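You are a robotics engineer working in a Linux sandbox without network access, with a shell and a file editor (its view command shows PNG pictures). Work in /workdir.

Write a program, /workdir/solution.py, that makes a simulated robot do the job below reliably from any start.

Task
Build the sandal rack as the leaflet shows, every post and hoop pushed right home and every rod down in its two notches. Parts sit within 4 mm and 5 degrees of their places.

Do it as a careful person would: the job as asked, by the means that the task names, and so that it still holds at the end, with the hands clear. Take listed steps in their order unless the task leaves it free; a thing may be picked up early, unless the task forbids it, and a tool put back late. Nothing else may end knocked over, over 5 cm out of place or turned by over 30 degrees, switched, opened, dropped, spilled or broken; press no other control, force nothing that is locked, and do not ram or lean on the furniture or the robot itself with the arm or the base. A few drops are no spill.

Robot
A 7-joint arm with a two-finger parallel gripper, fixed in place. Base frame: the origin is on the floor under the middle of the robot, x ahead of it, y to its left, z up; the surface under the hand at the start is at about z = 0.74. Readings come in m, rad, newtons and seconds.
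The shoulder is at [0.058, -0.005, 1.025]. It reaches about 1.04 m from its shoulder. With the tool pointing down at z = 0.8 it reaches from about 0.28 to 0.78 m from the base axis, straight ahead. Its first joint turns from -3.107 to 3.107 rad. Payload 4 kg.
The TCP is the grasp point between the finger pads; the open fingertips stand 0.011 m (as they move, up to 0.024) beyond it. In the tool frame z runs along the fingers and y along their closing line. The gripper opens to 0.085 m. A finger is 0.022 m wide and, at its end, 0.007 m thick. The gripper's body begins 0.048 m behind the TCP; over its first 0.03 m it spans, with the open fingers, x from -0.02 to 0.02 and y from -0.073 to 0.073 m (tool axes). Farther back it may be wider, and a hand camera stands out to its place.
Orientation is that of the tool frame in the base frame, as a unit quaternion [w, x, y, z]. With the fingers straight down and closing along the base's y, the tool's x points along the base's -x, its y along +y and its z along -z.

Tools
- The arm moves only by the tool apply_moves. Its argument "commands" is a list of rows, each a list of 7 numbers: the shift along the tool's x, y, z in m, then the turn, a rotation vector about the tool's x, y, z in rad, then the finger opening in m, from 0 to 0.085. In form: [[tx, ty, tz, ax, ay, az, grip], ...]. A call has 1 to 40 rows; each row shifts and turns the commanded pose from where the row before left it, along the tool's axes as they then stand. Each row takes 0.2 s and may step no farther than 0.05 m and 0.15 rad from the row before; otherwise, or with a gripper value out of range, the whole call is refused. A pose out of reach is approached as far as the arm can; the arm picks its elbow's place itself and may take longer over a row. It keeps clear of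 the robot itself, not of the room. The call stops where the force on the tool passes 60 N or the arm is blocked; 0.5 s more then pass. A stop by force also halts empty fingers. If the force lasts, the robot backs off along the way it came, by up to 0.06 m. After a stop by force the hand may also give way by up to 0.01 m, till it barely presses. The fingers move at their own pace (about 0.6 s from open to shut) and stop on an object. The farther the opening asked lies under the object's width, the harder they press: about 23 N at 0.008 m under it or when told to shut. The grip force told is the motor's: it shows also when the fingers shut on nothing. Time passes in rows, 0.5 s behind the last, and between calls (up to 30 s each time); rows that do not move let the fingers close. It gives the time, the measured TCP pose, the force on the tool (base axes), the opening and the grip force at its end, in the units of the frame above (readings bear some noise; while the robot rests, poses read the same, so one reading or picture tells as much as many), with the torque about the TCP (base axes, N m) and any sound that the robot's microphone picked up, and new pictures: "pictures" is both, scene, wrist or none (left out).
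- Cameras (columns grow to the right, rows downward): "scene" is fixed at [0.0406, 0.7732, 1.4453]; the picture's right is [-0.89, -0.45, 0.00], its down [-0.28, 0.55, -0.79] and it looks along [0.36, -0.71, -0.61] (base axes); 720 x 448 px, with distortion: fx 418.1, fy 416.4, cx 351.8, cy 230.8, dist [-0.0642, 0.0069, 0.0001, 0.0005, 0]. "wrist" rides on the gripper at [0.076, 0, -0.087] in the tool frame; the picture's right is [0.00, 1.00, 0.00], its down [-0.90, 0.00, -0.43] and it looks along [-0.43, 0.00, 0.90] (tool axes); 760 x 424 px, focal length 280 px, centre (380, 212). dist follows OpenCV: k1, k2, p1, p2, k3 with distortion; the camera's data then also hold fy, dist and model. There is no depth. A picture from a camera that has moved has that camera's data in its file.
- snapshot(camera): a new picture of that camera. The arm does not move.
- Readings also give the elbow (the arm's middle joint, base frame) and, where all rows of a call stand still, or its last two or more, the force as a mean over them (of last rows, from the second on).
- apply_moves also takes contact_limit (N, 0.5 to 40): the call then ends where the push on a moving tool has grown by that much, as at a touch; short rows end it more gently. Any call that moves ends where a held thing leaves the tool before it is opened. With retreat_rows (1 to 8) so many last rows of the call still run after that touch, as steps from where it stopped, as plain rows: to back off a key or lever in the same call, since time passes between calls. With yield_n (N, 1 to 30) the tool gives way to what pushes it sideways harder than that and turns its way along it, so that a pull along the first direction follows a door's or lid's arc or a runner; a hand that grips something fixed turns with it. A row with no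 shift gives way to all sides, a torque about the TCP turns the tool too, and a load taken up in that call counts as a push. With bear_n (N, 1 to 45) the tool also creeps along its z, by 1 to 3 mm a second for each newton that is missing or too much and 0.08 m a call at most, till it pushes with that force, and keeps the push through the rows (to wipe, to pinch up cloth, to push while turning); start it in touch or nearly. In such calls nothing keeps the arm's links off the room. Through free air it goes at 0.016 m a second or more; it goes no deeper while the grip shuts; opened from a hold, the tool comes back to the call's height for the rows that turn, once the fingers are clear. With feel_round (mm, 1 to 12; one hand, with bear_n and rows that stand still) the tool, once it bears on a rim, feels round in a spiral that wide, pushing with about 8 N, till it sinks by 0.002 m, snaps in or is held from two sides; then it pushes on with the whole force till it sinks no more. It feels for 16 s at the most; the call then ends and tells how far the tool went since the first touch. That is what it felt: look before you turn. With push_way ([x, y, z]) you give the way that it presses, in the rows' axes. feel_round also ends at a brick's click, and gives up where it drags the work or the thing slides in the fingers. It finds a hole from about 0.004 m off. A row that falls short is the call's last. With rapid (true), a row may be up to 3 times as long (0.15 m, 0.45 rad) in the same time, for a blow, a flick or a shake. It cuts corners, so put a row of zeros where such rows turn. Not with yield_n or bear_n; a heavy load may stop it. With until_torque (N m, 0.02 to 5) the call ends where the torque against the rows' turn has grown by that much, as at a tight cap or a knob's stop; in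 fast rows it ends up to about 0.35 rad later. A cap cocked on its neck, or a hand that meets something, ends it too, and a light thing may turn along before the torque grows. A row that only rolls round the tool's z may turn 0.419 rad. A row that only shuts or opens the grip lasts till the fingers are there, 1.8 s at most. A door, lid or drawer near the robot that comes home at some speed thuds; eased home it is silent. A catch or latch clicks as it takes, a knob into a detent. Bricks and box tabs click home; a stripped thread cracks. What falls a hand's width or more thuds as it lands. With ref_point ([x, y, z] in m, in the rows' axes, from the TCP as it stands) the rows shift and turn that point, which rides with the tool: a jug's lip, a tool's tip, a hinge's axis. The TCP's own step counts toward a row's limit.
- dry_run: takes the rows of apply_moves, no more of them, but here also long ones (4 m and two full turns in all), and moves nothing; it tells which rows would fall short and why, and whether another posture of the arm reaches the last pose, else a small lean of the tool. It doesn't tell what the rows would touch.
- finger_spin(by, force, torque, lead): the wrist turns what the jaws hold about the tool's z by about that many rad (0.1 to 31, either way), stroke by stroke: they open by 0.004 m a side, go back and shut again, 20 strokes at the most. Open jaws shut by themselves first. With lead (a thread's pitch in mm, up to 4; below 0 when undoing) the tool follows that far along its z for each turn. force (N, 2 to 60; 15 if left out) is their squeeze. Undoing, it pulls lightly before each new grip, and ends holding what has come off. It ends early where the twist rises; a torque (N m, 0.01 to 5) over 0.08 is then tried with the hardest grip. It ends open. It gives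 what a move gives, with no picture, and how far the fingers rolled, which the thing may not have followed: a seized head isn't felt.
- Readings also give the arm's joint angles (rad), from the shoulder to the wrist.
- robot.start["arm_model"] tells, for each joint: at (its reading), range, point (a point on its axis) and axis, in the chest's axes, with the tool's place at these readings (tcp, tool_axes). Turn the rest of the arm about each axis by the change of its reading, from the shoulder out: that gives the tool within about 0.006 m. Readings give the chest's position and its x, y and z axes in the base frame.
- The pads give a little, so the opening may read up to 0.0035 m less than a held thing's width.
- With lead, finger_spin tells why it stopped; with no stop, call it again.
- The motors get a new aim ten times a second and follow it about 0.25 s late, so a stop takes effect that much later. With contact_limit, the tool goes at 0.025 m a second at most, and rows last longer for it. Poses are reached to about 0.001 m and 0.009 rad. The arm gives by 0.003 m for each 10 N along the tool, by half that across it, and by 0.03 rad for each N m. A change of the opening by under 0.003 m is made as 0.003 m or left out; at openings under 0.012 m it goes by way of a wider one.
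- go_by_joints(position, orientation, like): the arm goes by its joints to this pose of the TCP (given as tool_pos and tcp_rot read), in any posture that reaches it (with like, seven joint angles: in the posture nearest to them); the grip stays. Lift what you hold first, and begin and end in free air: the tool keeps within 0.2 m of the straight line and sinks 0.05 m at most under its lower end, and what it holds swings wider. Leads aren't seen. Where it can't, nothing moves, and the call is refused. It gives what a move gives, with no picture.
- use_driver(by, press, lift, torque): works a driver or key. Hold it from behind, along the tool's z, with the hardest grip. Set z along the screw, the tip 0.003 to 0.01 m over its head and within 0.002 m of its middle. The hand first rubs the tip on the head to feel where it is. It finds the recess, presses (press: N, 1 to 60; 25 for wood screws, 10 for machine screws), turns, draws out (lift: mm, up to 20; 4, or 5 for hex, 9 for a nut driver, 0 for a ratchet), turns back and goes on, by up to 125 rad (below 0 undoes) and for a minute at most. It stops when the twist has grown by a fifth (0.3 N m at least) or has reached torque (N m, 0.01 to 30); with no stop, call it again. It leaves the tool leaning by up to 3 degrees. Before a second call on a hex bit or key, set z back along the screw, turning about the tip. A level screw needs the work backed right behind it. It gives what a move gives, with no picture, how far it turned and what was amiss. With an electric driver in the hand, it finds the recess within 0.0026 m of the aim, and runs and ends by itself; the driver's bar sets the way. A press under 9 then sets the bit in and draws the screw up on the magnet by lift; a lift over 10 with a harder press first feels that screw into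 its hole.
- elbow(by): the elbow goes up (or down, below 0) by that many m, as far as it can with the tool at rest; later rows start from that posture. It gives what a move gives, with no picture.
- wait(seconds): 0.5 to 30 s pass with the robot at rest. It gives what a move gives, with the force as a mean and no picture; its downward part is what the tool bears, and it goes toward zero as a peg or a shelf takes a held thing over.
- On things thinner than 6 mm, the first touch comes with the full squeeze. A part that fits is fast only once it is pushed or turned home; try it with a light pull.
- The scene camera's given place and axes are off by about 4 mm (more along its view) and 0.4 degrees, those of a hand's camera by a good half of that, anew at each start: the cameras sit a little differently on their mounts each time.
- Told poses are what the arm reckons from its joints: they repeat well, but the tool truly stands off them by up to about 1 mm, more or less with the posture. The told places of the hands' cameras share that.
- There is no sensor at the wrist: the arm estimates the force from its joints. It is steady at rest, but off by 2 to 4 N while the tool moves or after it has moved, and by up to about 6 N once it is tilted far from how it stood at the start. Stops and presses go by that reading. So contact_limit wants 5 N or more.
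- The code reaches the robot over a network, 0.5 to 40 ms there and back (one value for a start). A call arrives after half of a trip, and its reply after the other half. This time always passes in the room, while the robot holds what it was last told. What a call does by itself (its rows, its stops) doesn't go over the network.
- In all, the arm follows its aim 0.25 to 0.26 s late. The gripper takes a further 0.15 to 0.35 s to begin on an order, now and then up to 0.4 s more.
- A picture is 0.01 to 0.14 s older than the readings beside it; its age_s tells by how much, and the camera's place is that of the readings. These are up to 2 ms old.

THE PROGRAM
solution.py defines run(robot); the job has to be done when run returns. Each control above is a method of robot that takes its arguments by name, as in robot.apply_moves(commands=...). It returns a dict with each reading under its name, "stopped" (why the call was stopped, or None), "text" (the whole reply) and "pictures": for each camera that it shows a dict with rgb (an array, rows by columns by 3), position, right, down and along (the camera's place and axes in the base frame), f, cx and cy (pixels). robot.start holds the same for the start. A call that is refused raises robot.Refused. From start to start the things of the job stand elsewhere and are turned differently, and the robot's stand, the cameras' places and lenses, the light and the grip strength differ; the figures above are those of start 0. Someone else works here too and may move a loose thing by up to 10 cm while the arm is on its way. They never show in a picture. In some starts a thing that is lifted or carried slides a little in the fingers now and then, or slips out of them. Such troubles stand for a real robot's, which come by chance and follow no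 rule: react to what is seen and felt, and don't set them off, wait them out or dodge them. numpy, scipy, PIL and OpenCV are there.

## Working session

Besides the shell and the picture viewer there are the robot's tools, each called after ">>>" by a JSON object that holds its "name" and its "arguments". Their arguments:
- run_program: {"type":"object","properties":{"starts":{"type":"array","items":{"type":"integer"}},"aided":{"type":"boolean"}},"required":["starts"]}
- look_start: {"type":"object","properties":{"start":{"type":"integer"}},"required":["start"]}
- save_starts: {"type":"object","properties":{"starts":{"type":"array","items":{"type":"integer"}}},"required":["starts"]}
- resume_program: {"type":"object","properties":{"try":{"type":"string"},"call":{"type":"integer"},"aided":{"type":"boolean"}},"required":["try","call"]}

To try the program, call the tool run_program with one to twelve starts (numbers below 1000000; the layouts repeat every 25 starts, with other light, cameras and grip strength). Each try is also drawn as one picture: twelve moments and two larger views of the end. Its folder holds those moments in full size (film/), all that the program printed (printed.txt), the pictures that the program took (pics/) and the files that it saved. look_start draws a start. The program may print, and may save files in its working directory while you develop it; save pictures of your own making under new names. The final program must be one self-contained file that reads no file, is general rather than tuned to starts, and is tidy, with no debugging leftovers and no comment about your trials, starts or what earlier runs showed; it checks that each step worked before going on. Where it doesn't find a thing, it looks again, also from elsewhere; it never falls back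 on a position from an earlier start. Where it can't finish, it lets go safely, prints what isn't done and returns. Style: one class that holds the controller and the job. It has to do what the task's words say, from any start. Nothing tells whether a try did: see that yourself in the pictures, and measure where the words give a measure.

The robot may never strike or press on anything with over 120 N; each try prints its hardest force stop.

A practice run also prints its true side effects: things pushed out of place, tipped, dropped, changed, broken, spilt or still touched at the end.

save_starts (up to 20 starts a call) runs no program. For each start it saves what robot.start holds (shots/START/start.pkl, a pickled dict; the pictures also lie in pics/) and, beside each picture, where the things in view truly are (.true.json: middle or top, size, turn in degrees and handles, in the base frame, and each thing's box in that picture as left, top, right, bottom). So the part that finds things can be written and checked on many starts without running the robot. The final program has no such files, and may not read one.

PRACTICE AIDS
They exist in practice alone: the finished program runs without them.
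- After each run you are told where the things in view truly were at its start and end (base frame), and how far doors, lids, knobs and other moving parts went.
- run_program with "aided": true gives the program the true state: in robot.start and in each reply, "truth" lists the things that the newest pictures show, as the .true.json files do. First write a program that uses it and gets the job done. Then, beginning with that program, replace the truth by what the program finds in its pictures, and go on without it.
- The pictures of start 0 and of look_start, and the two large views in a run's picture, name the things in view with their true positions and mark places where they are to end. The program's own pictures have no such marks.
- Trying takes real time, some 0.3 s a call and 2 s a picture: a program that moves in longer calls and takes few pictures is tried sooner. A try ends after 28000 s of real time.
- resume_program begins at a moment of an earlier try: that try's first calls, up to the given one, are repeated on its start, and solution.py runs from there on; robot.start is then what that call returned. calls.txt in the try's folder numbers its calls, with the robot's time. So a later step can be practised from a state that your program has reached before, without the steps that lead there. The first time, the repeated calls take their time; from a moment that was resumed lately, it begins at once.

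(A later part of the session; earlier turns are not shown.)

View /workdir/pics/a.png

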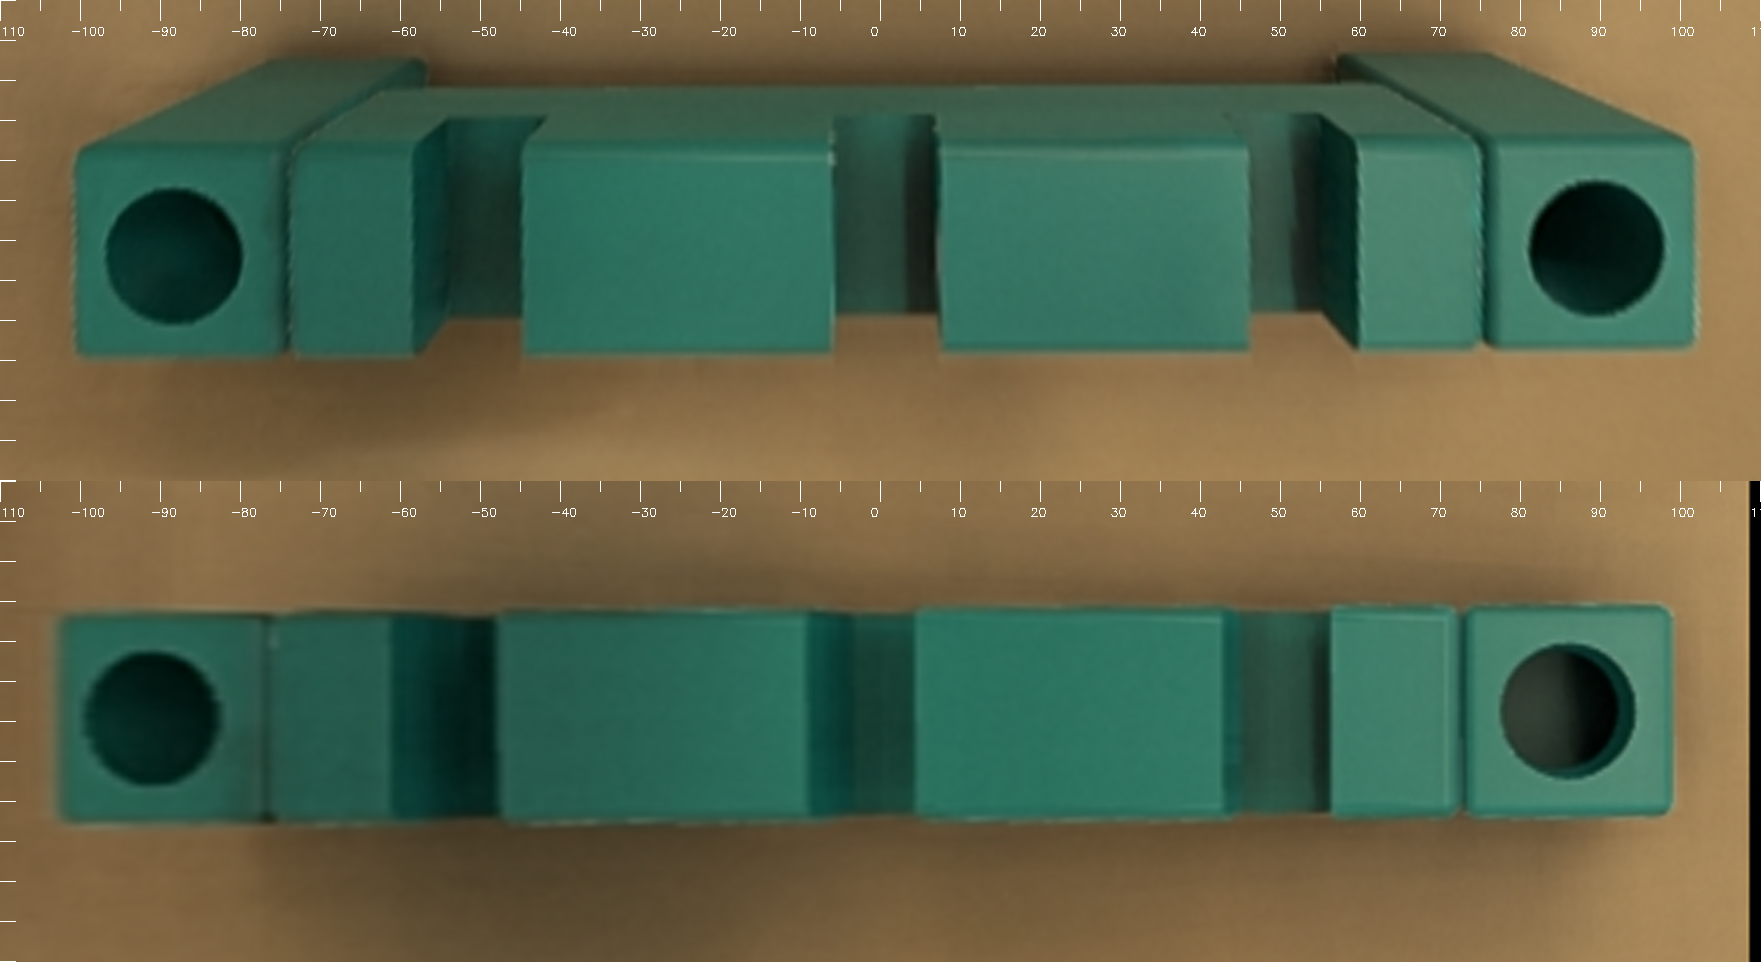

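```bash
cd /workdir
cat > dev/base.py <<'E'
import numpy as np, cv2, pickle, time
from scipy.spatial.transform import Rotation as Rot
np.set_printoptions(suppress=True,linewidth=200)
D=np.radians
def down(yaw=0.0, pitch=0.0):
    R0=np.array([[-1.,0,0],[0,1,0],[0,0,-1]])
    return Rot.from_euler('z',yaw).as_matrix()@Rot.from_euler('y',-pitch).as_matrix()@R0
def quat(R):
    q=Rot.from_matrix(R).as_quat(); return [float(q[3]),*map(float,q[:3])]
CAM=np.array([0.076,0,-0.087])
class B:
    def __init__(s,robot):
        s.r=robot; s.take(robot.start); s.sync(); s.grip=min(0.085,robot.start['finger_gap']); s.n=0
    def sync(s): s.cp,s.cR=s.p.copy(),s.R.copy()
    def take(s,o):
        s.o=o; s.p=np.array(o['tool_pos']); q=o['tcp_rot']; s.R=Rot.from_quat([q[1],q[2],q[3],q[0]]).as_matrix(); return o
    def rows(s,p,R,step=0.04,turn=0.12):
        p0,R0=s.cp,s.cR
        d=np.array(p)-p0; w=Rot.from_matrix(R0.T@R).as_rotvec()
        n=max(1,int(np.ceil(max(np.linalg.norm(d)/step,np.linalg.norm(w)/turn))))
        out=[];Rk=R0
        for k in range(n):
            out.append([*map(float,Rk.T@d/n),*map(float,w/n),float(s.grip)]); Rk=Rk@Rot.from_rotvec(w/n).as_matrix()
        return out
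    def log(s,tag):
        o=s.o
        extra=[l for l in o['text'].split('\n') if l.split(':')[0] not in ('time','tool_pos','tcp_rot','wrist_force','torque','finger_gap','gripper_force','joint angles','elbow','chest position','chest axes',"joints allow a turn about the tool's z of")]
        print(tag,np.round(s.p*1000,1),'err',np.round((s.p-s.cp)*1000,1),np.round(Rot.from_matrix(s.R@s.cR.T).as_rotvec()*1000),'F',o['wrist_force'],'T',o['torque'],'g',o['finger_gap'],o['gripper_force'],'t',o['time'],o['stopped'] or '',extra or '')
    def go(s,p,R=None,step=0.04,tag='go',still=0,**kw):
        R=s.cR if R is None else R
        rows=s.rows(p,R,step)+[[0,0,0,0,0,0,s.grip]]*still
        for i in range(0,len(rows),40):
            s.take(s.r.apply_moves(commands=rows[i:i+40],**kw))
        s.cp,s.cR=np.array(p,float),R
        if tag: s.log(tag)
        if s.o['stopped'] or 'bear_n' in kw or 'yield_n' in kw: s.sync()
        return s.o
    def dz(s,d,**kw): return s.go(s.cp+[0,0,d],**kw)
    def jaw(s,g):
        s.grip=g; s.take(s.r.apply_moves(commands=[[0,0,0,0,0,0,g]])); s.log('jaw')
    def snap(s,name,cam='wrist'):
        o=s.r.snapshot(camera=cam)
        pickle.dump({'o':o,'p':s.p,'R':s.R},open(f'v_{name}.pkl','wb'))
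        return o
    def truth(s,name,near,tag='t'):
        o=s.snap(tag)
        for t in o.get('truth',[]):
            if t['name'].endswith(name) and np.linalg.norm(np.array(t['centre'][:2])-near[:2])<0.05 or t['name']=='rack base': print('   TRUE',t['name'],t['centre'],t['yaw'],t['tilt'],t['foot_top_z'])
def socks(x,y,yaw):
    e=np.array([np.cos(yaw),np.sin(yaw),0]); n=np.array([-e[1],e[0],0])
    return np.array([[x,y,0]+i*0.16*e+j*0.085*n for i in(-1,1) for j in(-1,1)])
E
cat dev/base.py > solution.py; cat >> solution.py <<'E'
def run(robot):
    b=B(robot)
    b.take(robot.go_by_joints(position=[0.5,-0.1,1.05],orientation=quat(down(np.pi)),like=[-0.2,0.4,0,1.4,0,1.3,0])); b.sync()
    S=socks(0.5202,-0.1502,-1.4492)
    R=down(D(180))
    for k,off in enumerate((0,0.001,0.002,0.003)):
        print('--- post',k,off)
        P=np.array([0.387,-0.445-0.05*k,0])
        b.grip=0.036
        b.go(P+[0,0,0.96],R,tag=''); b.go(P+[0,0,0.852],step=0.02); b.jaw(0.006)
        b.dz(0.05,step=0.01); b.go(P+[0,0,1.0],tag=''); b.snap(f'held{k}')
        T=S[k]+[off,0,0]
        b.go(T+[0,0,1.0],tag=''); b.go(T+[0,0,0.884]); b.truth('post',T,f'over{k}')
        b.go(T+[0,0,0.845],step=0.002,contact_limit=8,tag='touch'); b.truth('post',T,f'touch{k}')
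        if k==0:
            for f in (15,25,40):
                b.dz(0,still=5,bear_n=f,tag=f'bear{f}'); b.truth('post',T)
        else:
            b.dz(0,still=3,bear_n=20,feel_round=5,tag='feel'); b.truth('post',T)
        b.jaw(0.036); b.truth('post',T)
        b.go(S[k]+[0,0,0.91],R); b.truth('post',T,f'up{k}'); b.jaw(0)
        b.go(S[k]+[0,0,0.87],step=0.002,contact_limit=8,tag='top'); 
        for f in (20,45):
            b.dz(0,still=5,bear_n=f,tag=f'bear{f}'); b.truth('post',T)
        b.go(S[k]+[0,0,0.96],R); b.truth('post',T)
E
```

```text
(no output)
```

>>> {"name": "run_program", "arguments": {"starts": [0], "aided": true}}

```text
start 0: the program ran to its end; ended at 183 s after 105 calls; force stops 0; side effects: none; picture: runs/006_start0/film.png
truly, at the start (base frame, m): rack base middle [0.52, -0.15, 0.755], turned -83.0 degrees; short post middle [0.333, -0.445, 0.806], turned -90.0 degrees; short post middle [0.333, -0.495, 0.806], turned -90.0 degrees; short post middle [0.333, -0.545, 0.806], turned -90.0 degrees; short post middle [0.333, -0.595, 0.806], turned -90.0 degrees; side rail middle [0.33, -0.255, 0.762], turned 4.0 degrees; side rail middle [0.647, -0.448, 0.762], turned 104.0 degrees; shelf rod middle [0.318, 0.29, 0.758], turned -90.0 degrees; shelf rod middle [0.363, 0.29, 0.758], turned -90.0 degrees; shelf rod middle [0.408, 0.29, 0.758], turned -90.0 degrees; short post middle [0.387, -0.445, 0.806], turned -90.0 degrees; short post middle [0.387, -0.495, 0.806], turned -90.0 degrees; short post middle [0.387, -0.545, 0.806], turned -90.0 degrees; short post middle [0.387, -0.595, 0.806], turned -90.0 degrees; side rail middle [0.542, -0.538, 0.762], turned -101.0 degrees; side rail middle [0.553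, -0.669, 0.762], turned 127.0 degrees
truly, at the end (base frame, m): rack base middle [0.519, -0.148, 0.755], turned -83.0 degrees; short post middle [0.333, -0.445, 0.806], turned -90.0 degrees; short post middle [0.333, -0.495, 0.806], turned -90.0 degrees; short post middle [0.333, -0.545, 0.806], turned -90.0 degrees; short post middle [0.333, -0.595, 0.806], turned -90.0 degrees; side rail middle [0.33, -0.255, 0.762], turned 4.0 degrees; side rail middle [0.647, -0.448, 0.762], turned 104.0 degrees; shelf rod middle [0.318, 0.29, 0.758], turned -90.0 degrees; shelf rod middle [0.363, 0.29, 0.758], turned -90.0 degrees; shelf rod middle [0.408, 0.29, 0.758], turned -90.0 degrees; short post middle [0.307, -0.045, 0.748], turned 62.0 degrees; short post middle [0.552, 0.014, 0.76], turned 17.0 degrees; short post middle [0.455, -0.318, 0.805], turned -88.0 degrees; short post middle [0.623, -0.297, 0.805], turned -91.0 degrees; side rail middle [0.542, -0.538, 0.762], turned -101.0 degrees; side rail middle [0.553, -0.669, 0.762], turned 127.0 degrees
[-6.  0.  0.] F [0.3, 1.4, 1.2] T [-0.17, 0.29, 0.24] g 0.0161 19.9 t 171.3 stopped in row 4: it sank and bears again, or is held from two sides; the commanded pose is now the measured one ['mean force: [0.84, 0.54, 7.46]', 'the tool went since the first touch: [-0.0059, 0.0003, -0.0272]', 'stopped in row 4: it sank and bears again, or is held from two sides; the commanded pose is now the measured one']
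   TRUE rack base [0.519, -0.148, 0.755] -83.0 0 [0.74, 0.771]
   TRUE short post [0.623, -0.297, 0.805] -90.0 1 [0.745, 0.865]
jaw [ 618.7 -296.9  817.2] err [ 0.  -0.1  0.2] [0. 0. 0.] F [1.1, 0.9, 1.3] T [-0.21, 0.15, 0.27] g 0.0356 0.0 t 172.5  ['mean force: [0.93, 1.08, 1.27]']
   TRUE rack base [0.519, -0.148, 0.755] -83.0 0 [0.74, 0.771]
   TRUE short post [0.623, -0.297, 0.805] -90.0 1 [0.745, 0.865]
go [ 624.7 -297.9  909.8] err [ 0.7  0.8 -0.2] [ 0.  2. -2.] F [1.1, -0.5, -1.6] T [0.03, 0.21, 0.05] g 0.0356 0.1 t 173.6  
   TRUE rack base [0.519, -0.148, 0.755] -83.0 0 [0.74, 0.771]
   TRUE short post [0.623, -0.296, 0.805] -90.0 0 [0.745, 0.865]
jaw [ 625.3 -298.7  909.5] err [ 1.3  0.  -0.5] [-2.  2. -2.] F [0.6, 0.3, -1.5] T [-0.18, 0.26, -0.04] g 0.0 18.9 t 174.9  ['mean force: [0.72, 0.19, -1.43]']
top [ 625.3 -299.2  888.7] err [ 1.3 -0.5 18.7] [ 0.  2. -2.] F [0.1, 0.9, 1.2] T [-0.14, -0.08, 0.05] g 0.0 18.5 t 178.5 stopped in row 15: the force on the tool changed by as much as was asked; the commanded pose now lies on the row's line, as far along as the tool got ["stopped in row 15: the force on the tool changed by as much as was asked; the commanded pose now lies on the row's line, as far along as the tool got"]
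bear20 [ 626.4 -300.3  889. ] err [ 1.1 -1.1  0.3] [ -8. -10.   0.] F [-2.8, 1.8, 20.1] T [-0.15, 0.23, 0.13] g 0.0 18.5 t 180.2  ['mean force: [-1.94, 1.46, 15.4]']
   TRUE rack base [0.519, -0.148, 0.755] -83.0 0 [0.74, 0.771]
   TRUE short post [0.624, -0.297, 0.805] -90.0 1 [0.745, 0.865]
bear45 [ 628.3 -301.8  889. ] err [ 1.9 -1.5  0. ] [ -4. -10.   0.] F [-7.7, 4.0, 44.4] T [-0.01, 0.68, 0.01] g 0.0 19.0 t 181.9  ['mean force: [-6.66, 3.69, 37.85]']
   TRUE rack base [0.519, -0.148, 0.755] -83.0 0 [0.74, 0.771]
   TRUE short post [0.625, -0.297, 0.805] -90.0 2 [0.745, 0.865]
go [ 622.1 -297.1  923.7] err [ -1.9   1.6 -36.3] [10. 20.  4.] F [1.8, 1.1, -0.9] T [-0.25, 0.2, 0.18] g 0.0 18.7 t 183.0  
   TRUE rack base [0.519, -0.148, 0.755] -83.0 0 [0.74, 0.771]
   TRUE short post [0.623, -0.297, 0.805] -91.0 0 [0.745, 0.865]
```

```bash
cd /workdir; cat $(ls -d runs/* | tail -1)/printed.txt | grep -v 'rack base \[0.52, -0.15, 0.755\] -83' | cut -c1-330
```

```text
--- post 0 0
go [ 386.8 -444.1  853.1] err [-0.2  0.9  1.1] [-4. -4. -4.] F [0.2, 1.4, 0.4] T [-0.32, 0.22, 0.13] g 0.0361 0.0 t 13.4  
jaw [ 386.8 -444.1  853.2] err [-0.2  0.9  1.2] [-2. -4. -4.] F [0.2, 1.5, 0.6] T [-0.32, 0.23, 0.13] g 0.0161 19.0 t 14.5  ['mean force: [0.2, 1.5, 0.46]']
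go [ 386.7 -444.6  903.8] err [-0.3  0.4  1.8] [-4. -4. -4.] F [-1.6, 0.3, -1.7] T [-0.13, -0.17, -0.04] g 0.0161 19.0 t 16.3  
go [417.6  -1.7 884. ] err [ 1.2 -0.   0. ] [-4. -4. -4.] F [1.0, 0.6, -0.9] T [0.1, 0.16, 0.21] g 0.0161 19.4 t 21.5  
   TRUE short post [0.418, -0.002, 0.837] -90.0 0 [0.777, 0.897]
touch [418.1  -1.2 878. ] err [ 1.7  0.5 33. ] [-4. -4. -4.] F [0.3, 0.7, 0.6] T [-0.07, 0.12, 0.22] g 0.0161 18.8 t 23.3 stopped in row 6: the force on the tool changed by as much as was asked; the commanded pose now lies on the row's line, as far along as the tool got ["stopped in row 6: the force on the tool changed by as muc
   TRUE short post [0.419, -0.002, 0.831] -90.0 0 [0.771, 0.891]
bear15 [419.8  -1.3 877.3] err [ 1.7 -0.1 -0.7] [-0. -8.  0.] F [-1.2, 0.6, 14.3] T [-0.23, -0.09, 0.26] g 0.0161 19.8 t 25.0  ['mean force: [-1.06, 0.75, 13.16]']
   TRUE short post [0.42, -0.002, 0.831] -90.0 1 [0.771, 0.891]
bear25 [418.9  -2.1 858.2] err [ -0.9  -0.8 -19.1] [-2.  4. -2.] F [0.2, 0.1, 14.1] T [-0.18, 0.35, 0.16] g 0.0156 19.6 t 26.7  ['mean force: [0.38, 0.53, 12.12]']
   TRUE short post [0.418, -0.003, 0.831] -79.0 1 [0.771, 0.891]
bear40 [419.5  -1.7 842.1] err [  0.6   0.4 -16.1] [-2. -4.  0.] F [-4.6, 0.1, 39.9] T [-0.11, 0.39, 0.3] g 0.0156 18.8 t 28.5  ['mean force: [-2.48, 0.11, 26.04]']
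   TRUE short post [0.417, -0.002, 0.831] -79.0 2 [0.77, 0.891]
jaw [419.1  -1.7 842.8] err [-0.4  0.   0.7] [0. 0. 0.] F [1.4, 1.3, 2.1] T [-0.21, 0.25, 0.19] g 0.0356 0.2 t 30.5  ['mean force: [1.37, 1.19, 1.89]']
   TRUE short post [0.416, -0.002, 0.831] -79.0 2 [0.77, 0.891]
go [415.9  -2.  893.7] err [ -0.5  -0.3 -16.3] [6. 4. 4.] F [1.3, 1.2, -1.7] T [-0.2, 0.28, 0.0] g 0.0356 0.1 t 31.6  
jaw [416.   -2.  893.7] err [ -0.4  -0.3 -16.3] [ 0. 12.  4.] F [0.7, 0.5, -1.2] T [-0.04, 0.26, 0.21] g 0.0 18.5 t 32.9  ['mean force: [0.73, 0.52, -1.22]']
top [415.   -2.3 853. ] err [ -1.4  -0.6 -17. ] [ 0. 12.  4.] F [0.7, 0.6, -0.5] T [-0.15, 0.15, 0.37] g 0.0 18.8 t 37.6  
bear20 [415.   -2.  816.8] err [ -1.4  -0.3 -53.2] [ 2. 12.  4.] F [1.2, 0.0, -0.2] T [-0.14, 0.29, 0.16] g 0.0 18.5 t 39.3  ['mean force: [0.88, 0.08, -0.74]']
bear45 [414.6  -1.7 794.7] err [ -0.4   0.3 -22.1] [-2. -8.  0.] F [-6.5, -0.4, 32.7] T [0.01, 0.06, 0.22] g 0.0 13.0 t 41.0  ['mean force: [-1.46, -0.39, 11.74]']
go [417.   -2.8 947.2] err [  0.6  -1.1 -12.8] [6. 6. 4.] F [2.2, -1.3, -1.4] T [0.16, 0.58, 0.01] g 0.0 18.7 t 42.6  
--- post 1 0.001
go [ 388.8 -495.4  843.4] err [ 1.8 -0.4 -8.6] [-10.   0.   4.] F [-0.5, 0.1, 11.1] T [-0.43, -0.04, 0.24] g 0.0363 1.1 t 48.2  
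jaw [ 388.7 -495.6  843.6] err [ 1.7 -0.6 -8.4] [-4.  2.  4.] F [1.1, 0.3, 9.4] T [-0.22, 0.03, 0.05] g 0.0161 17.9 t 49.5  ['mean force: [0.2, 0.51, 9.82]']
go [ 386.3 -494.4  885.5] err [ -0.7   0.6 -16.5] [6. 6. 4.] F [0.4, 0.6, 0.0] T [-0.03, 0.16, 0.14] g 0.0161 17.8 t 51.9  
go [586.1  18.9 883.4] err [-0.1 -0.  -0.6] [0. 0. 0.] F [1.6, -0.4, 0.7] T [0.1, 0.29, 0.15] g 0.0068 0.1 t 57.5  
   TRUE short post [0.554, 0.013, 0.76] 16.0 83 [0.743, 0.777]
touch [585.4  19.  845.3] err [-0.8  0.1  0.3] [0. 0. 0.] F [0.8, 0.8, 0.2] T [-0.25, -0.01, 0.3] g 0.0068 0.1 t 62.1  
   TRUE short post [0.554, 0.013, 0.76] 16.0 83 [0.743, 0.777]
feel [588.6  17.  795.2] err [  2.4  -1.9 -49.8] [ 0. -8. -0.] F [0.6, 3.7, 8.0] T [-0.29, -0.01, 0.0] g 0.0055 0.0 t 82.2  ['mean force: [0.76, 2.76, 6.72]', 'the tool went since the first touch: [0.0036, -0.0024, -0.0001]']
   TRUE rack base [0.521, -0.149, 0.755] -83.0 0 [0.74, 0.771]
   TRUE short post [0.556, 0.014, 0.76] 16.0 83 [0.743, 0.777]
jaw [588.4  16.9 795.3] err [-0.2 -0.1  0.1] [ 2.  0. -0.] F [0.0, 1.5, -0.4] T [-0.26, 0.0, 0.04] g 0.0361 0.0 t 83.8  ['mean force: [0.03, 1.54, -0.26]']
   TRUE rack base [0.521, -0.149, 0.755] -83.0 0 [0.74, 0.771]
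   TRUE short post [0.556, 0.014, 0.76] 16.0 83 [0.743, 0.777]
go [584.5  17.8 905.9] err [-0.7 -1.1 -4.1] [0. 6. 4.] F [0.5, 0.9, -0.7] T [-0.24, 0.09, -0.12] g 0.0361 0.1 t 84.9  
   TRUE rack base [0.521, -0.149, 0.755] -83.0 0 [0.74, 0.771]
   TRUE short post [0.556, 0.014, 0.76] 16.0 83 [0.743, 0.777]
jaw [584.2  17.7 904.6] err [-1.  -1.2 -5.4] [ 0.  8. -2.] F [0.2, 0.1, -0.2] T [-0.15, -0.13, 0.13] g 0.0 18.2 t 86.2  ['mean force: [0.36, 0.37, -0.14]']
top [584.   17.1 865.1] err [-1.2 -1.8 -4.9] [ 0.  8. -2.] F [2.2, -0.8, 1.2] T [-0.01, 0.29, 0.3] g 0.0 18.5 t 91.0  
bear20 [583.3  17.3 835.8] err [ -1.9  -1.6 -34.2] [ 0.  8. -2.] F [2.0, -0.3, 1.9] T [0.07, 0.16, 0.3] g 0.0 18.4 t 92.7  ['mean force: [2.32, -0.35, 1.57]']
   TRUE rack base [0.521, -0.149, 0.755] -83.0 0 [0.74, 0.771]
   TRUE short post [0.556, 0.014, 0.76] 16.0 83 [0.743, 0.777]
bear45 [583.2  17.7 799.2] err [ -0.1   0.4 -36.6] [0. 0. 0.] F [0.3, 1.2, 0.9] T [-0.29, 0.08, 0.18] g 0.0 18.2 t 94.4  ['mean force: [1.19, 0.58, 1.46]']
   TRUE rack base [0.521, -0.149, 0.755] -83.0 0 [0.74, 0.771]
   TRUE short post [0.556, 0.014, 0.76] 16.0 83 [0.743, 0.777]
go [585.1  18.6 961.2] err [-0.1 -0.3  1.2] [ 0.  0. -2.] F [1.1, 0.4, -1.6] T [-0.13, 0.1, -0.04] g 0.0 18.4 t 95.9  
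   TRUE rack base [0.521, -0.149, 0.755] -83.0 0 [0.74, 0.771]
   TRUE short post [0.556, 0.014, 0.76] 16.0 83 [0.743, 0.777]
--- post 2 0.002
go [ 388.1 -545.5  853.6] err [ 1.1 -0.5  1.6] [ 0.  0. -2.] F [1.0, 0.8, 1.2] T [-0.24, 0.34, 0.07] g 0.0361 0.1 t 102.7  
jaw [ 387.3 -545.8  853.7] err [ 0.3 -0.8  1.7] [ 0.  0. -2.] F [1.5, 1.2, 0.9] T [-0.17, 0.27, 0.1] g 0.0161 20.7 t 103.8  ['mean force: [1.46, 1.06, 0.99]']
go [ 387.9 -545.2  903.2] err [ 0.9 -0.2  1.2] [ 0.  0. -2.] F [0.3, -0.4, -1.8] T [-0.03, 0.08, -0.19] g 0.0161 20.1 t 105.5  
go [ 458.  -320.3  885.1] err [ 0.8 -1.   1.1] [-2. -2. -2.] F [1.4, 1.3, -0.6] T [-0.39, 0.08, 0.11] g 0.0161 20.3 t 109.5  
   TRUE rack base [0.521, -0.149, 0.755] -83.0 0 [0.74, 0.771]
   TRUE short post [0.458, -0.32, 0.838] -90.0 0 [0.778, 0.898]
touch [ 457.7 -319.8  878.3] err [ 0.5 -0.5 33.3] [ 0.  0. -2.] F [0.9, 0.4, 0.2] T [-0.22, 0.18, 0.26] g 0.0161 20.1 t 111.3 stopped in row 7: the force on the tool changed by as much as was asked; the commanded pose now lies on the row's line, as far along as the tool got ["stopped in row 7: the force on the tool changed by as
   TRUE rack base [0.521, -0.149, 0.755] -83.0 0 [0.74, 0.771]
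   TRUE short post [0.458, -0.32, 0.831] -90.0 0 [0.771, 0.891]
feel [ 452.8 -317.4  850.9] err [ -4.9   2.4 -27.4] [-14.  -2.  -4.] F [0.8, -4.1, 6.9] T [-0.15, 0.4, 0.17] g 0.0161 20.5 t 130.1  ['mean force: [1.1, 0.85, 7.34]', 'the tool went since the first touch: [-0.0051, 0.0023, -0.0017]']
   TRUE rack base [0.519, -0.151, 0.755] -83.0 0 [0.74, 0.771]
   TRUE short post [0.453, -0.319, 0.805] -89.0 2 [0.745, 0.865]
jaw [ 452.7 -317.4  850.9] err [-0.1  0.   0. ] [-2. -0. -2.] F [1.9, -0.6, -0.9] T [0.11, 0.23, 0.19] g 0.0356 0.1 t 131.8  ['mean force: [1.9, -0.63, -0.68]']
   TRUE rack base [0.519, -0.151, 0.755] -83.0 0 [0.74, 0.771]
   TRUE short post [0.454, -0.319, 0.805] -88.0 0 [0.745, 0.865]
go [ 455.2 -316.   904.6] err [-0.   3.3 -5.4] [12.  4.  4.] F [0.6, -0.3, -0.2] T [0.15, 0.31, 0.2] g 0.0356 0.0 t 132.8  
   TRUE rack base [0.519, -0.151, 0.755] -83.0 0 [0.74, 0.771]
   TRUE short post [0.454, -0.32, 0.805] -88.0 0 [0.745, 0.865]
jaw [ 455.4 -316.4  904.8] err [ 0.2  2.9 -5.2] [10.  4. 10.] F [1.2, 0.6, -0.3] T [-0.08, 0.47, 0.27] g 0.0 18.3 t 134.1  ['mean force: [1.1, 0.35, -0.13]']
top [ 455.9 -316.7  888.9] err [ 0.7  2.6 18.9] [10.  4. 10.] F [1.2, 0.5, 1.6] T [-0.14, 0.13, 0.29] g 0.0 18.3 t 137.1 stopped in row 12: the force on the tool changed by as much as was asked; the commanded pose now lies on the row's line, as far along as the tool got ["stopped in row 12: the force on the tool changed by as mu
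bear20 [ 456.8 -317.9  888.6] err [ 0.9 -1.2 -0.3] [-8. -8. -0.] F [-0.5, 1.5, 21.2] T [-0.3, 0.53, 0.27] g 0.0 12.5 t 138.8  ['mean force: [0.39, 0.67, 16.4]']
   TRUE rack base [0.519, -0.151, 0.755] -83.0 0 [0.74, 0.771]
   TRUE short post [0.455, -0.32, 0.805] -88.0 1 [0.745, 0.865]
bear45 [ 458.  -318.4  888.6] err [ 1.2 -0.5  0. ] [-10.  -4.  -0.] F [-5.0, 3.6, 45.9] T [-0.14, 0.7, 0.22] g 0.0 12.9 t 140.6  ['mean force: [-4.19, 3.13, 40.5]']
   TRUE rack base [0.519, -0.151, 0.755] -83.0 0 [0.74, 0.771]
   TRUE short post [0.455, -0.321, 0.805] -89.0 1 [0.745, 0.865]
go [ 452.9 -318.1  932.7] err [ -2.3   1.2 -27.3] [22. 10. -6.] F [1.3, 0.8, -2.5] T [-0.17, 0.18, 0.0] g 0.0 18.9 t 141.5  
   TRUE rack base [0.519, -0.151, 0.755] -83.0 0 [0.74, 0.771]
   TRUE short post [0.454, -0.32, 0.805] -89.0 0 [0.745, 0.865]
--- post 3 0.003
go [ 382.8 -591.   819.1] err [ -4.2   4.  -32.9] [24. 10. -4.] F [1.9, -0.3, 1.7] T [0.02, 0.35, 0.13] g 0.0361 0.1 t 146.9  
jaw [ 381.9 -593.9  819.8] err [ -5.1   1.1 -32.2] [10. 10. -6.] F [1.6, -3.5, 0.9] T [-0.39, 0.52, -0.02] g 0.0161 20.1 t 148.2  ['mean force: [1.98, -2.44, 1.38]']
go [ 383.6 -592.6  868.8] err [ -3.4   2.4 -33.2] [22. 10. -4.] F [0.6, 0.5, -1.5] T [-0.12, 0.21, 0.19] g 0.0161 19.8 t 149.9  
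go [ 624.  -296.5  854.7] err [ -3.    2.2 -29.3] [22. 10. -4.] F [0.3, 0.6, -0.9] T [-0.18, -0.07, 0.07] g 0.0161 19.9 t 156.2  
   TRUE rack base [0.519, -0.151, 0.755] -83.0 0 [0.74, 0.771]
   TRUE short post [0.629, -0.297, 0.842] -91.0 1 [0.782, 0.902]
touch [ 624.4 -297.1  844. ] err [-2.6  1.6 -1. ] [22. 10. -4.] F [0.0, 0.6, 1.1] T [-0.11, 0.11, 0.17] g 0.0161 19.5 t 158.6 stopped in row 10: the force on the tool changed by as much as was asked; the commanded pose now lies on the row's line, as far along as the tool got ["stopped in row 10: the force on the tool changed by 
   TRUE rack base [0.519, -0.151, 0.755] -83.0 0 [0.74, 0.771]
   TRUE short post [0.629, -0.297, 0.831] -91.0 1 [0.771, 0.891]
feel [ 618.7 -296.8  817. ] err [ -5.7   0.3 -27. ] [-6.  0.  0.] F [0.3, 1.4, 1.2] T [-0.17, 0.29, 0.24] g 0.0161 19.9 t 171.3 stopped in row 4: it sank and bears again, or is held from two sides; the commanded pose is now the measured one ['mean force: [0.84, 0.54, 7.46]', 'the tool went since the first touch: [-0.0059, 0.0003
   TRUE rack base [0.519, -0.148, 0.755] -83.0 0 [0.74, 0.771]
   TRUE short post [0.623, -0.297, 0.805] -90.0 1 [0.745, 0.865]
jaw [ 618.7 -296.9  817.2] err [ 0.  -0.1  0.2] [0. 0. 0.] F [1.1, 0.9, 1.3] T [-0.21, 0.15, 0.27] g 0.0356 0.0 t 172.5  ['mean force: [0.93, 1.08, 1.27]']
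   TRUE rack base [0.519, -0.148, 0.755] -83.0 0 [0.74, 0.771]
   TRUE short post [0.623, -0.297, 0.805] -90.0 1 [0.745, 0.865]
go [ 624.7 -297.9  909.8] err [ 0.7  0.8 -0.2] [ 0.  2. -2.] F [1.1, -0.5, -1.6] T [0.03, 0.21, 0.05] g 0.0356 0.1 t 173.6  
   TRUE rack base [0.519, -0.148, 0.755] -83.0 0 [0.74, 0.771]
   TRUE short post [0.623, -0.296, 0.805] -90.0 0 [0.745, 0.865]
jaw [ 625.3 -298.7  909.5] err [ 1.3  0.  -0.5] [-2.  2. -2.] F [0.6, 0.3, -1.5] T [-0.18, 0.26, -0.04] g 0.0 18.9 t 174.9  ['mean force: [0.72, 0.19, -1.43]']
top [ 625.3 -299.2  888.7] err [ 1.3 -0.5 18.7] [ 0.  2. -2.] F [0.1, 0.9, 1.2] T [-0.14, -0.08, 0.05] g 0.0 18.5 t 178.5 stopped in row 15: the force on the tool changed by as much as was asked; the commanded pose now lies on the row's line, as far along as the tool got ["stopped in row 15: the force on the tool changed by as m
bear20 [ 626.4 -300.3  889. ] err [ 1.1 -1.1  0.3] [ -8. -10.   0.] F [-2.8, 1.8, 20.1] T [-0.15, 0.23, 0.13] g 0.0 18.5 t 180.2  ['mean force: [-1.94, 1.46, 15.4]']
   TRUE rack base [0.519, -0.148, 0.755] -83.0 0 [0.74, 0.771]
   TRUE short post [0.624, -0.297, 0.805] -90.0 1 [0.745, 0.865]
bear45 [ 628.3 -301.8  889. ] err [ 1.9 -1.5  0. ] [ -4. -10.   0.] F [-7.7, 4.0, 44.4] T [-0.01, 0.68, 0.01] g 0.0 19.0 t 181.9  ['mean force: [-6.66, 3.69, 37.85]']
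   TRUE rack base [0.519, -0.148, 0.755] -83.0 0 [0.74, 0.771]
   TRUE short post [0.625, -0.297, 0.805] -90.0 2 [0.745, 0.865]
go [ 622.1 -297.1  923.7] err [ -1.9   1.6 -36.3] [10. 20.  4.] F [1.8, 1.1, -0.9] T [-0.25, 0.2, 0.18] g 0.0 18.7 t 183.0  
   TRUE rack base [0.519, -0.148, 0.755] -83.0 0 [0.74, 0.771]
   TRUE short post [0.623, -0.297, 0.805] -91.0 0 [0.745, 0.865]
```

```bash
cd /workdir
python3 - <<'E'
s=open('/workdir/dev/base.py').read()
s=s.replace("""s.R=Rot.from_quat([q[1],q[2],q[3],q[0]]).as_matrix(); return o""","""s.R=Rot.from_quat([q[1],q[2],q[3],q[0]]).as_matrix(); s.fine(o); return o
    def fine(s,o):
        w=(o.get('pictures') or {}).get('wrist')
        if w:
            M=Rot.from_matrix(np.array([w['right'],w['down'],w['along']]).T).as_matrix()
            s.R=M@CM.T; s.p=w['position']-s.R@CAM""")
s=s.replace("CAM=np.array([0.076,0,-0.087])","CAM=np.array([0.0757,0,-0.0872]); CM=Rot.from_matrix(np.array([[0,1,0],[-0.9027,0,-0.4303],[-0.4303,0,0.9027]]).T).as_matrix()")
s=s.replace("""        o=s.r.snapshot(camera=cam)
""","""        o=s.r.snapshot(camera=cam); s.fine(o)
""")
s=s.replace("""'T',o['torque'],'g',o['finger_gap'],o['gripper_force'],'t',o['time'],o['stopped'] or '',extra or '')""","""'g',o['finger_gap'],'t',o['time'],(o['stopped'] or '')[11:50],[e for e in extra if not e.startswith(('stopped','mean f'))] or '')""")
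open('/workdir/dev/base.py','w').write(s)
E
cat dev/base.py > solution.py; cat >> solution.py <<'E'
def run(robot):
    b=B(robot)
    b.take(robot.go_by_joints(position=[0.5,-0.1,1.05],orientation=quat(down(np.pi)),like=[-0.2,0.4,0,1.4,0,1.3,0])); b.sync()
    S=socks(0.5202,-0.1502,-1.4492)
    R=down(D(180))
    P=np.array([0.387,-0.445,0])
    b.grip=0.036
    b.go(P+[0,0,0.96],R,tag=''); b.go(P+[0,0,0.852],step=0.02,still=2); b.jaw(0.006)
    b.dz(0.05,step=0.01,tag=''); b.go(P+[0,0,1.0],tag='')
    T=S[2]
    b.go(T+[0,0,1.0],tag=''); b.go(T+[0,0,0.884]); b.truth('post',T,'over')
    rng=np.random.default_rng(0)
    for i in range(45):
        off=np.r_[rng.uniform(-0.0018,0.0018,2),0]
        b.go(T+off+[0,0,0.8805],tag='',still=1,pictures='wrist'); t0=b.p+b.R[:,2]*0.106
        b.go(T+off+[0,0,0.872],step=0.002,contact_limit=5,tag='',pictures='wrist'); t1=b.p+b.R[:,2]*0.106
        print('TRY',np.round(off[:2]*1000,2),np.round((t0-T)*1000,2),np.round((t1-T)*1000,2),b.o['wrist_force'],bool(b.o['stopped']))
        b.cp[:2]=(T+off)[:2]; b.cR=R
        b.go(T+off+[0,0,0.884],tag='')
    b.truth('post',T,'over2')
E
```

```text
(no output)
```

>>> {"name": "run_program", "arguments": {"starts": [0], "aided": true}}

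```text
start 0: the program ran to its end; ended at 163 s after 145 calls; force stops 0; side effects: sr post4 is still touched; picture: runs/007_start0/film.png
truly, at the start (base frame, m): rack base middle [0.52, -0.15, 0.755], turned -83.0 degrees; short post middle [0.333, -0.445, 0.806], turned -90.0 degrees; short post middle [0.333, -0.495, 0.806], turned -90.0 degrees; short post middle [0.333, -0.545, 0.806], turned -90.0 degrees; short post middle [0.333, -0.595, 0.806], turned -90.0 degrees; side rail middle [0.33, -0.255, 0.762], turned 4.0 degrees; side rail middle [0.647, -0.448, 0.762], turned 104.0 degrees; shelf rod middle [0.318, 0.29, 0.758], turned -90.0 degrees; shelf rod middle [0.363, 0.29, 0.758], turned -90.0 degrees; shelf rod middle [0.408, 0.29, 0.758], turned -90.0 degrees; short post middle [0.387, -0.445, 0.806], turned -90.0 degrees; short post middle [0.387, -0.495, 0.806], turned -90.0 degrees; short post middle [0.387, -0.545, 0.806], turned -90.0 degrees; short post middle [0.387, -0.595, 0.806], turned -90.0 degrees; side rail middle [0.542, -0.538, 0.762], turned -101.0 degrees; side rail middle [0.553, -0.669, 0.762], turned 127.0 degrees
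truly, at the end (base frame, m): rack base middle [0.518, -0.15, 0.755], turned -84.0 degrees; short post middle [0.333, -0.445, 0.806], turned -90.0 degrees; short post middle [0.333, -0.495, 0.806], turned -90.0 degrees; short post middle [0.333, -0.545, 0.806], turned -90.0 degrees; short post middle [0.333, -0.595, 0.806], turned -90.0 degrees; side rail middle [0.33, -0.255, 0.762], turned 4.0 degrees; side rail middle [0.647, -0.448, 0.762], turned 104.0 degrees; shelf rod middle [0.318, 0.29, 0.758], turned -90.0 degrees; shelf rod middle [0.363, 0.29, 0.758], turned -90.0 degrees; shelf rod middle [0.408, 0.29, 0.758], turned -90.0 degrees; short post middle [0.454, -0.318, 0.838], turned -91.0 degrees; short post middle [0.387, -0.495, 0.806], turned -90.0 degrees; short post middle [0.387, -0.545, 0.806], turned -90.0 degrees; short post middle [0.387, -0.595, 0.806], turned -90.0 degrees; side rail middle [0.542, -0.538, 0.762], turned -101.0 degrees; side rail middle [0.553, -0.669, 0.762], turned 127.0 degrees
6] [  1.62  -0.21 765.47] [1.5, 1.5, 1.2] False
TRY [-0.05  1.4 ] [  1.61   1.89 774.67] [  1.46   1.09 765.95] [0.7, -1.3, 1.9] False
TRY [ 1.56 -0.51] [  3.42  -0.53 774.33] [  3.57  -0.41 772.03] [1.7, -0.8, 1.2] True
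TRY [ 0.26 -0.64] [  1.92  -0.31 774.33] [  1.86  -0.16 766.35] [0.4, 0.4, 1.3] False
TRY [ 0.34 -0.58] [  1.66  -0.23 774.55] [  2.05  -0.16 766.26] [0.0, -0.1, 0.2] False
TRY [-0.39  1.4 ] [  1.31   1.79 774.53] [  1.31   1.25 766.23] [2.5, -1.8, 1.0] False
TRY [-0.98  0.44] [  0.64   0.25 774.46] [  0.6    0.84 765.94] [1.6, -0.4, 2.0] False
TRY [-1.5  1.2] [  0.7    1.19 774.34] [  0.17   1.45 766.21] [1.4, 0.2, 0.7] False
TRY [ 1.03 -0.94] [  2.26  -0.29 774.55] [  2.75  -1.12 772.06] [0.3, 1.2, 1.2] True
TRY [ 1.36 -1.59] [  3.18  -1.97 774.04] [  2.86  -1.24 771.95] [1.4, 1.0, 1.1] True
TRY [-0.59 -1.26] [  1.22  -1.3  774.33] [  1.27  -0.82 771.69] [1.1, -0.1, -1.1] True
TRY [-0.18  1.07] [  1.85   0.99 774.92] [  1.25   1.18 766.29] [0.9, -0.5, -0.1] False
TRY [-0.97 -1.61] [  0.46  -1.65 774.45] [  1.06  -1.72 771.85] [1.3, 1.1, -0.1] True
TRY [-0.34 -1.09] [  1.68  -1.16 774.44] [  1.59  -1.26 771.48] [0.8, 0.8, -0.5] True
TRY [-1.47  0.29] [ -0.05   0.19 775.12] [  0.47   0.88 765.81] [0.9, -0.6, 0.6] False
TRY [-0.72  0.62] [  0.99   0.74 774.88] [  0.83   0.73 765.96] [-0.4, 0.1, 0.9] False
TRY [-1.08  1.59] [  0.61   1.75 775.03] [  0.32   1.56 766.57] [1.4, -0.9, 0.6] False
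TRY [-0.49 -1.42] [  1.02  -1.2  775.07] [  1.31  -1.46 771.87] [-0.5, 0.2, 1.2] True
TRY [0.46 1.54] [  1.78   1.53 774.54] [  1.6    1.04 765.27] [1.4, 0.5, 0.8] False
TRY [-0.21  1.64] [  1.68   1.64 774.54] [  1.39   1.76 766.24] [1.0, -0.4, 0.4] False
TRY [-0.   -0.27] [  1.38  -0.28 774.74] [  1.26   0.59 765.85] [-0.1, 1.3, 0.8] False
TRY [0.43 1.78] [  1.42   1.29 774.22] [  1.23   1.4  765.85] [0.0, 0.1, 0.7] False
TRY [ 1.62 -0.14] [  2.91  -0.02 774.62] [  3.14  -0.36 771.5 ] [0.4, 0.6, 0.2] True
TRY [ 0.93 -0.01] [  2.15  -0.69 775.06] [  2.3    0.06 766.38] [0.8, 0.6, 0.4] False
TRY [0.11 1.03] [  1.74   0.85 774.86] [  1.6    1.05 766.08] [-0.1, -0.7, -0.4] False
TRY [-0.31  0.84] [  1.42   1.02 774.97] [  1.34   1.01 765.96] [1.1, 0.2, 0.6] False
TRY [0.76 1.56] [  1.99   1.28 774.98] [  1.7    1.23 766.52] [0.6, 0.5, 0.6] False
TRY [-1.39  0.82] [  0.44   0.46 775.16] [  0.69   0.94 766.4 ] [1.9, -0.1, 0.1] False
   TRUE rack base [0.518, -0.15, 0.755] -84.0 0 [0.74, 0.771]
   TRUE short post [0.454, -0.318, 0.838] -91.0 3 [0.777, 0.898]
```

```bash
cd /workdir; cat $(ls -d runs/* | tail -1)/printed.txt | cut -c1-150 | head -32
```

```text
go [ 386.8 -444.1  853.4] err [-0.2  0.9  1.4] [-4. -4. -4.] F [0.2, 0.6, 0.6] g 0.0361 t 13.8  
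jaw [ 386.8 -444.1  853.5] err [-0.2  0.9  1.5] [-2. -4. -4.] F [0.2, 0.6, 0.6] g 0.0161 t 14.9  
go [ 455.4 -318.9  884.2] err [0.2 0.4 0.2] [-2. -4. -4.] F [2.3, 0.8, -0.3] g 0.0161 t 21.6  
   TRUE rack base [0.52, -0.15, 0.755] -83.0 0 [0.74, 0.771]
   TRUE short post [0.456, -0.319, 0.837] -90.0 0 [0.777, 0.897]
TRY [ 0.49 -0.83] [  1.46  -0.29 774.85] [  1.51  -0.42 766.47] [1.2, -0.4, 1.3] False
TRY [-1.65 -1.74] [ -0.31  -1.74 774.94] [ -0.23  -1.06 766.59] [2.3, 1.4, -0.9] False
TRY [1.13 1.49] [  2.79   1.8  774.88] [  2.91   1.62 772.23] [1.2, 1.0, 1.9] True
TRY [0.38 0.83] [  2.16   0.89 774.45] [  2.16   0.91 772.15] [1.6, 2.6, 0.7] True
TRY [0.16 1.57] [  1.58   2.01 774.34] [  1.72   1.69 772.23] [0.4, 1.9, 0.6] True
TRY [ 1.14 -1.79] [  2.26  -1.95 774.45] [  2.34  -1.91 772.26] [1.0, 0.1, 0.2] True
TRY [ 1.29 -1.68] [  3.16  -1.36 774.35] [  2.79  -1.67 772.34] [0.2, 0.2, 0.3] True
TRY [ 0.83 -1.17] [  2.36  -1.38 774.35] [  2.18  -1.33 772.28] [0.4, -0.2, 0.6] True
TRY [1.31 0.15] [  2.5    0.28 774.44] [  3.02   0.02 772.13] [-0.3, -1.0, 0.8] True
TRY [-0.72 -0.28] [  0.48   0.08 774.44] [  0.57  -0.17 765.89] [1.4, 0.9, 0.4] False
TRY [-1.7  -1.35] [  0.09  -1.93 774.7 ] [ -0.19  -0.8  766.13] [1.0, 1.2, 0.0] False
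TRY [0.61 0.53] [  1.96   0.34 774.05] [  1.73   0.22 765.86] [0.3, -0.3, 1.7] False
TRY [ 0.42 -0.42] [  1.37  -0.3  774.85] [  1.66  -0.59 765.75] [1.4, 1.7, -0.3] False
TRY [1.79 1.73] [  3.4    1.4  774.44] [  2.88   1.18 765.41] [2.2, 0.0, 0.7] False
TRY [0.67 0.54] [  2.18   0.12 774.54] [  2.62   0.65 765.63] [0.3, 0.9, 1.1] False
TRY [ 0.68 -0.4 ] [  1.71  -0.77 774.93] [  2.38  -0.03 765.74] [0.7, -0.8, 0.7] False
TRY [-1.31  0.8 ] [  0.49   0.59 774.84] [  0.44   0.96 766.08] [1.3, -0.1, 0.5] False
TRY [ 0.09 -0.68] [  1.34  -0.89 774.66] [  1.62  -0.21 765.47] [1.5, 1.5, 1.2] False
TRY [-0.05  1.4 ] [  1.61   1.89 774.67] [  1.46   1.09 765.95] [0.7, -1.3, 1.9] False
TRY [ 1.56 -0.51] [  3.42  -0.53 774.33] [  3.57  -0.41 772.03] [1.7, -0.8, 1.2] True
TRY [ 0.26 -0.64] [  1.92  -0.31 774.33] [  1.86  -0.16 766.35] [0.4, 0.4, 1.3] False
TRY [ 0.34 -0.58] [  1.66  -0.23 774.55] [  2.05  -0.16 766.26] [0.0, -0.1, 0.2] False
TRY [-0.39  1.4 ] [  1.31   1.79 774.53] [  1.31   1.25 766.23] [2.5, -1.8, 1.0] False
TRY [-0.98  0.44] [  0.64   0.25 774.46] [  0.6    0.84 765.94] [1.6, -0.4, 2.0] False
TRY [-1.5  1.2] [  0.7    1.19 774.34] [  0.17   1.45 766.21] [1.4, 0.2, 0.7] False
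TRY [ 1.03 -0.94] [  2.26  -0.29 774.55] [  2.75  -1.12 772.06] [0.3, 1.2, 1.2] True
TRY [ 1.36 -1.59] [  3.18  -1.97 774.04] [  2.86  -1.24 771.95] [1.4, 1.0, 1.1] True
```

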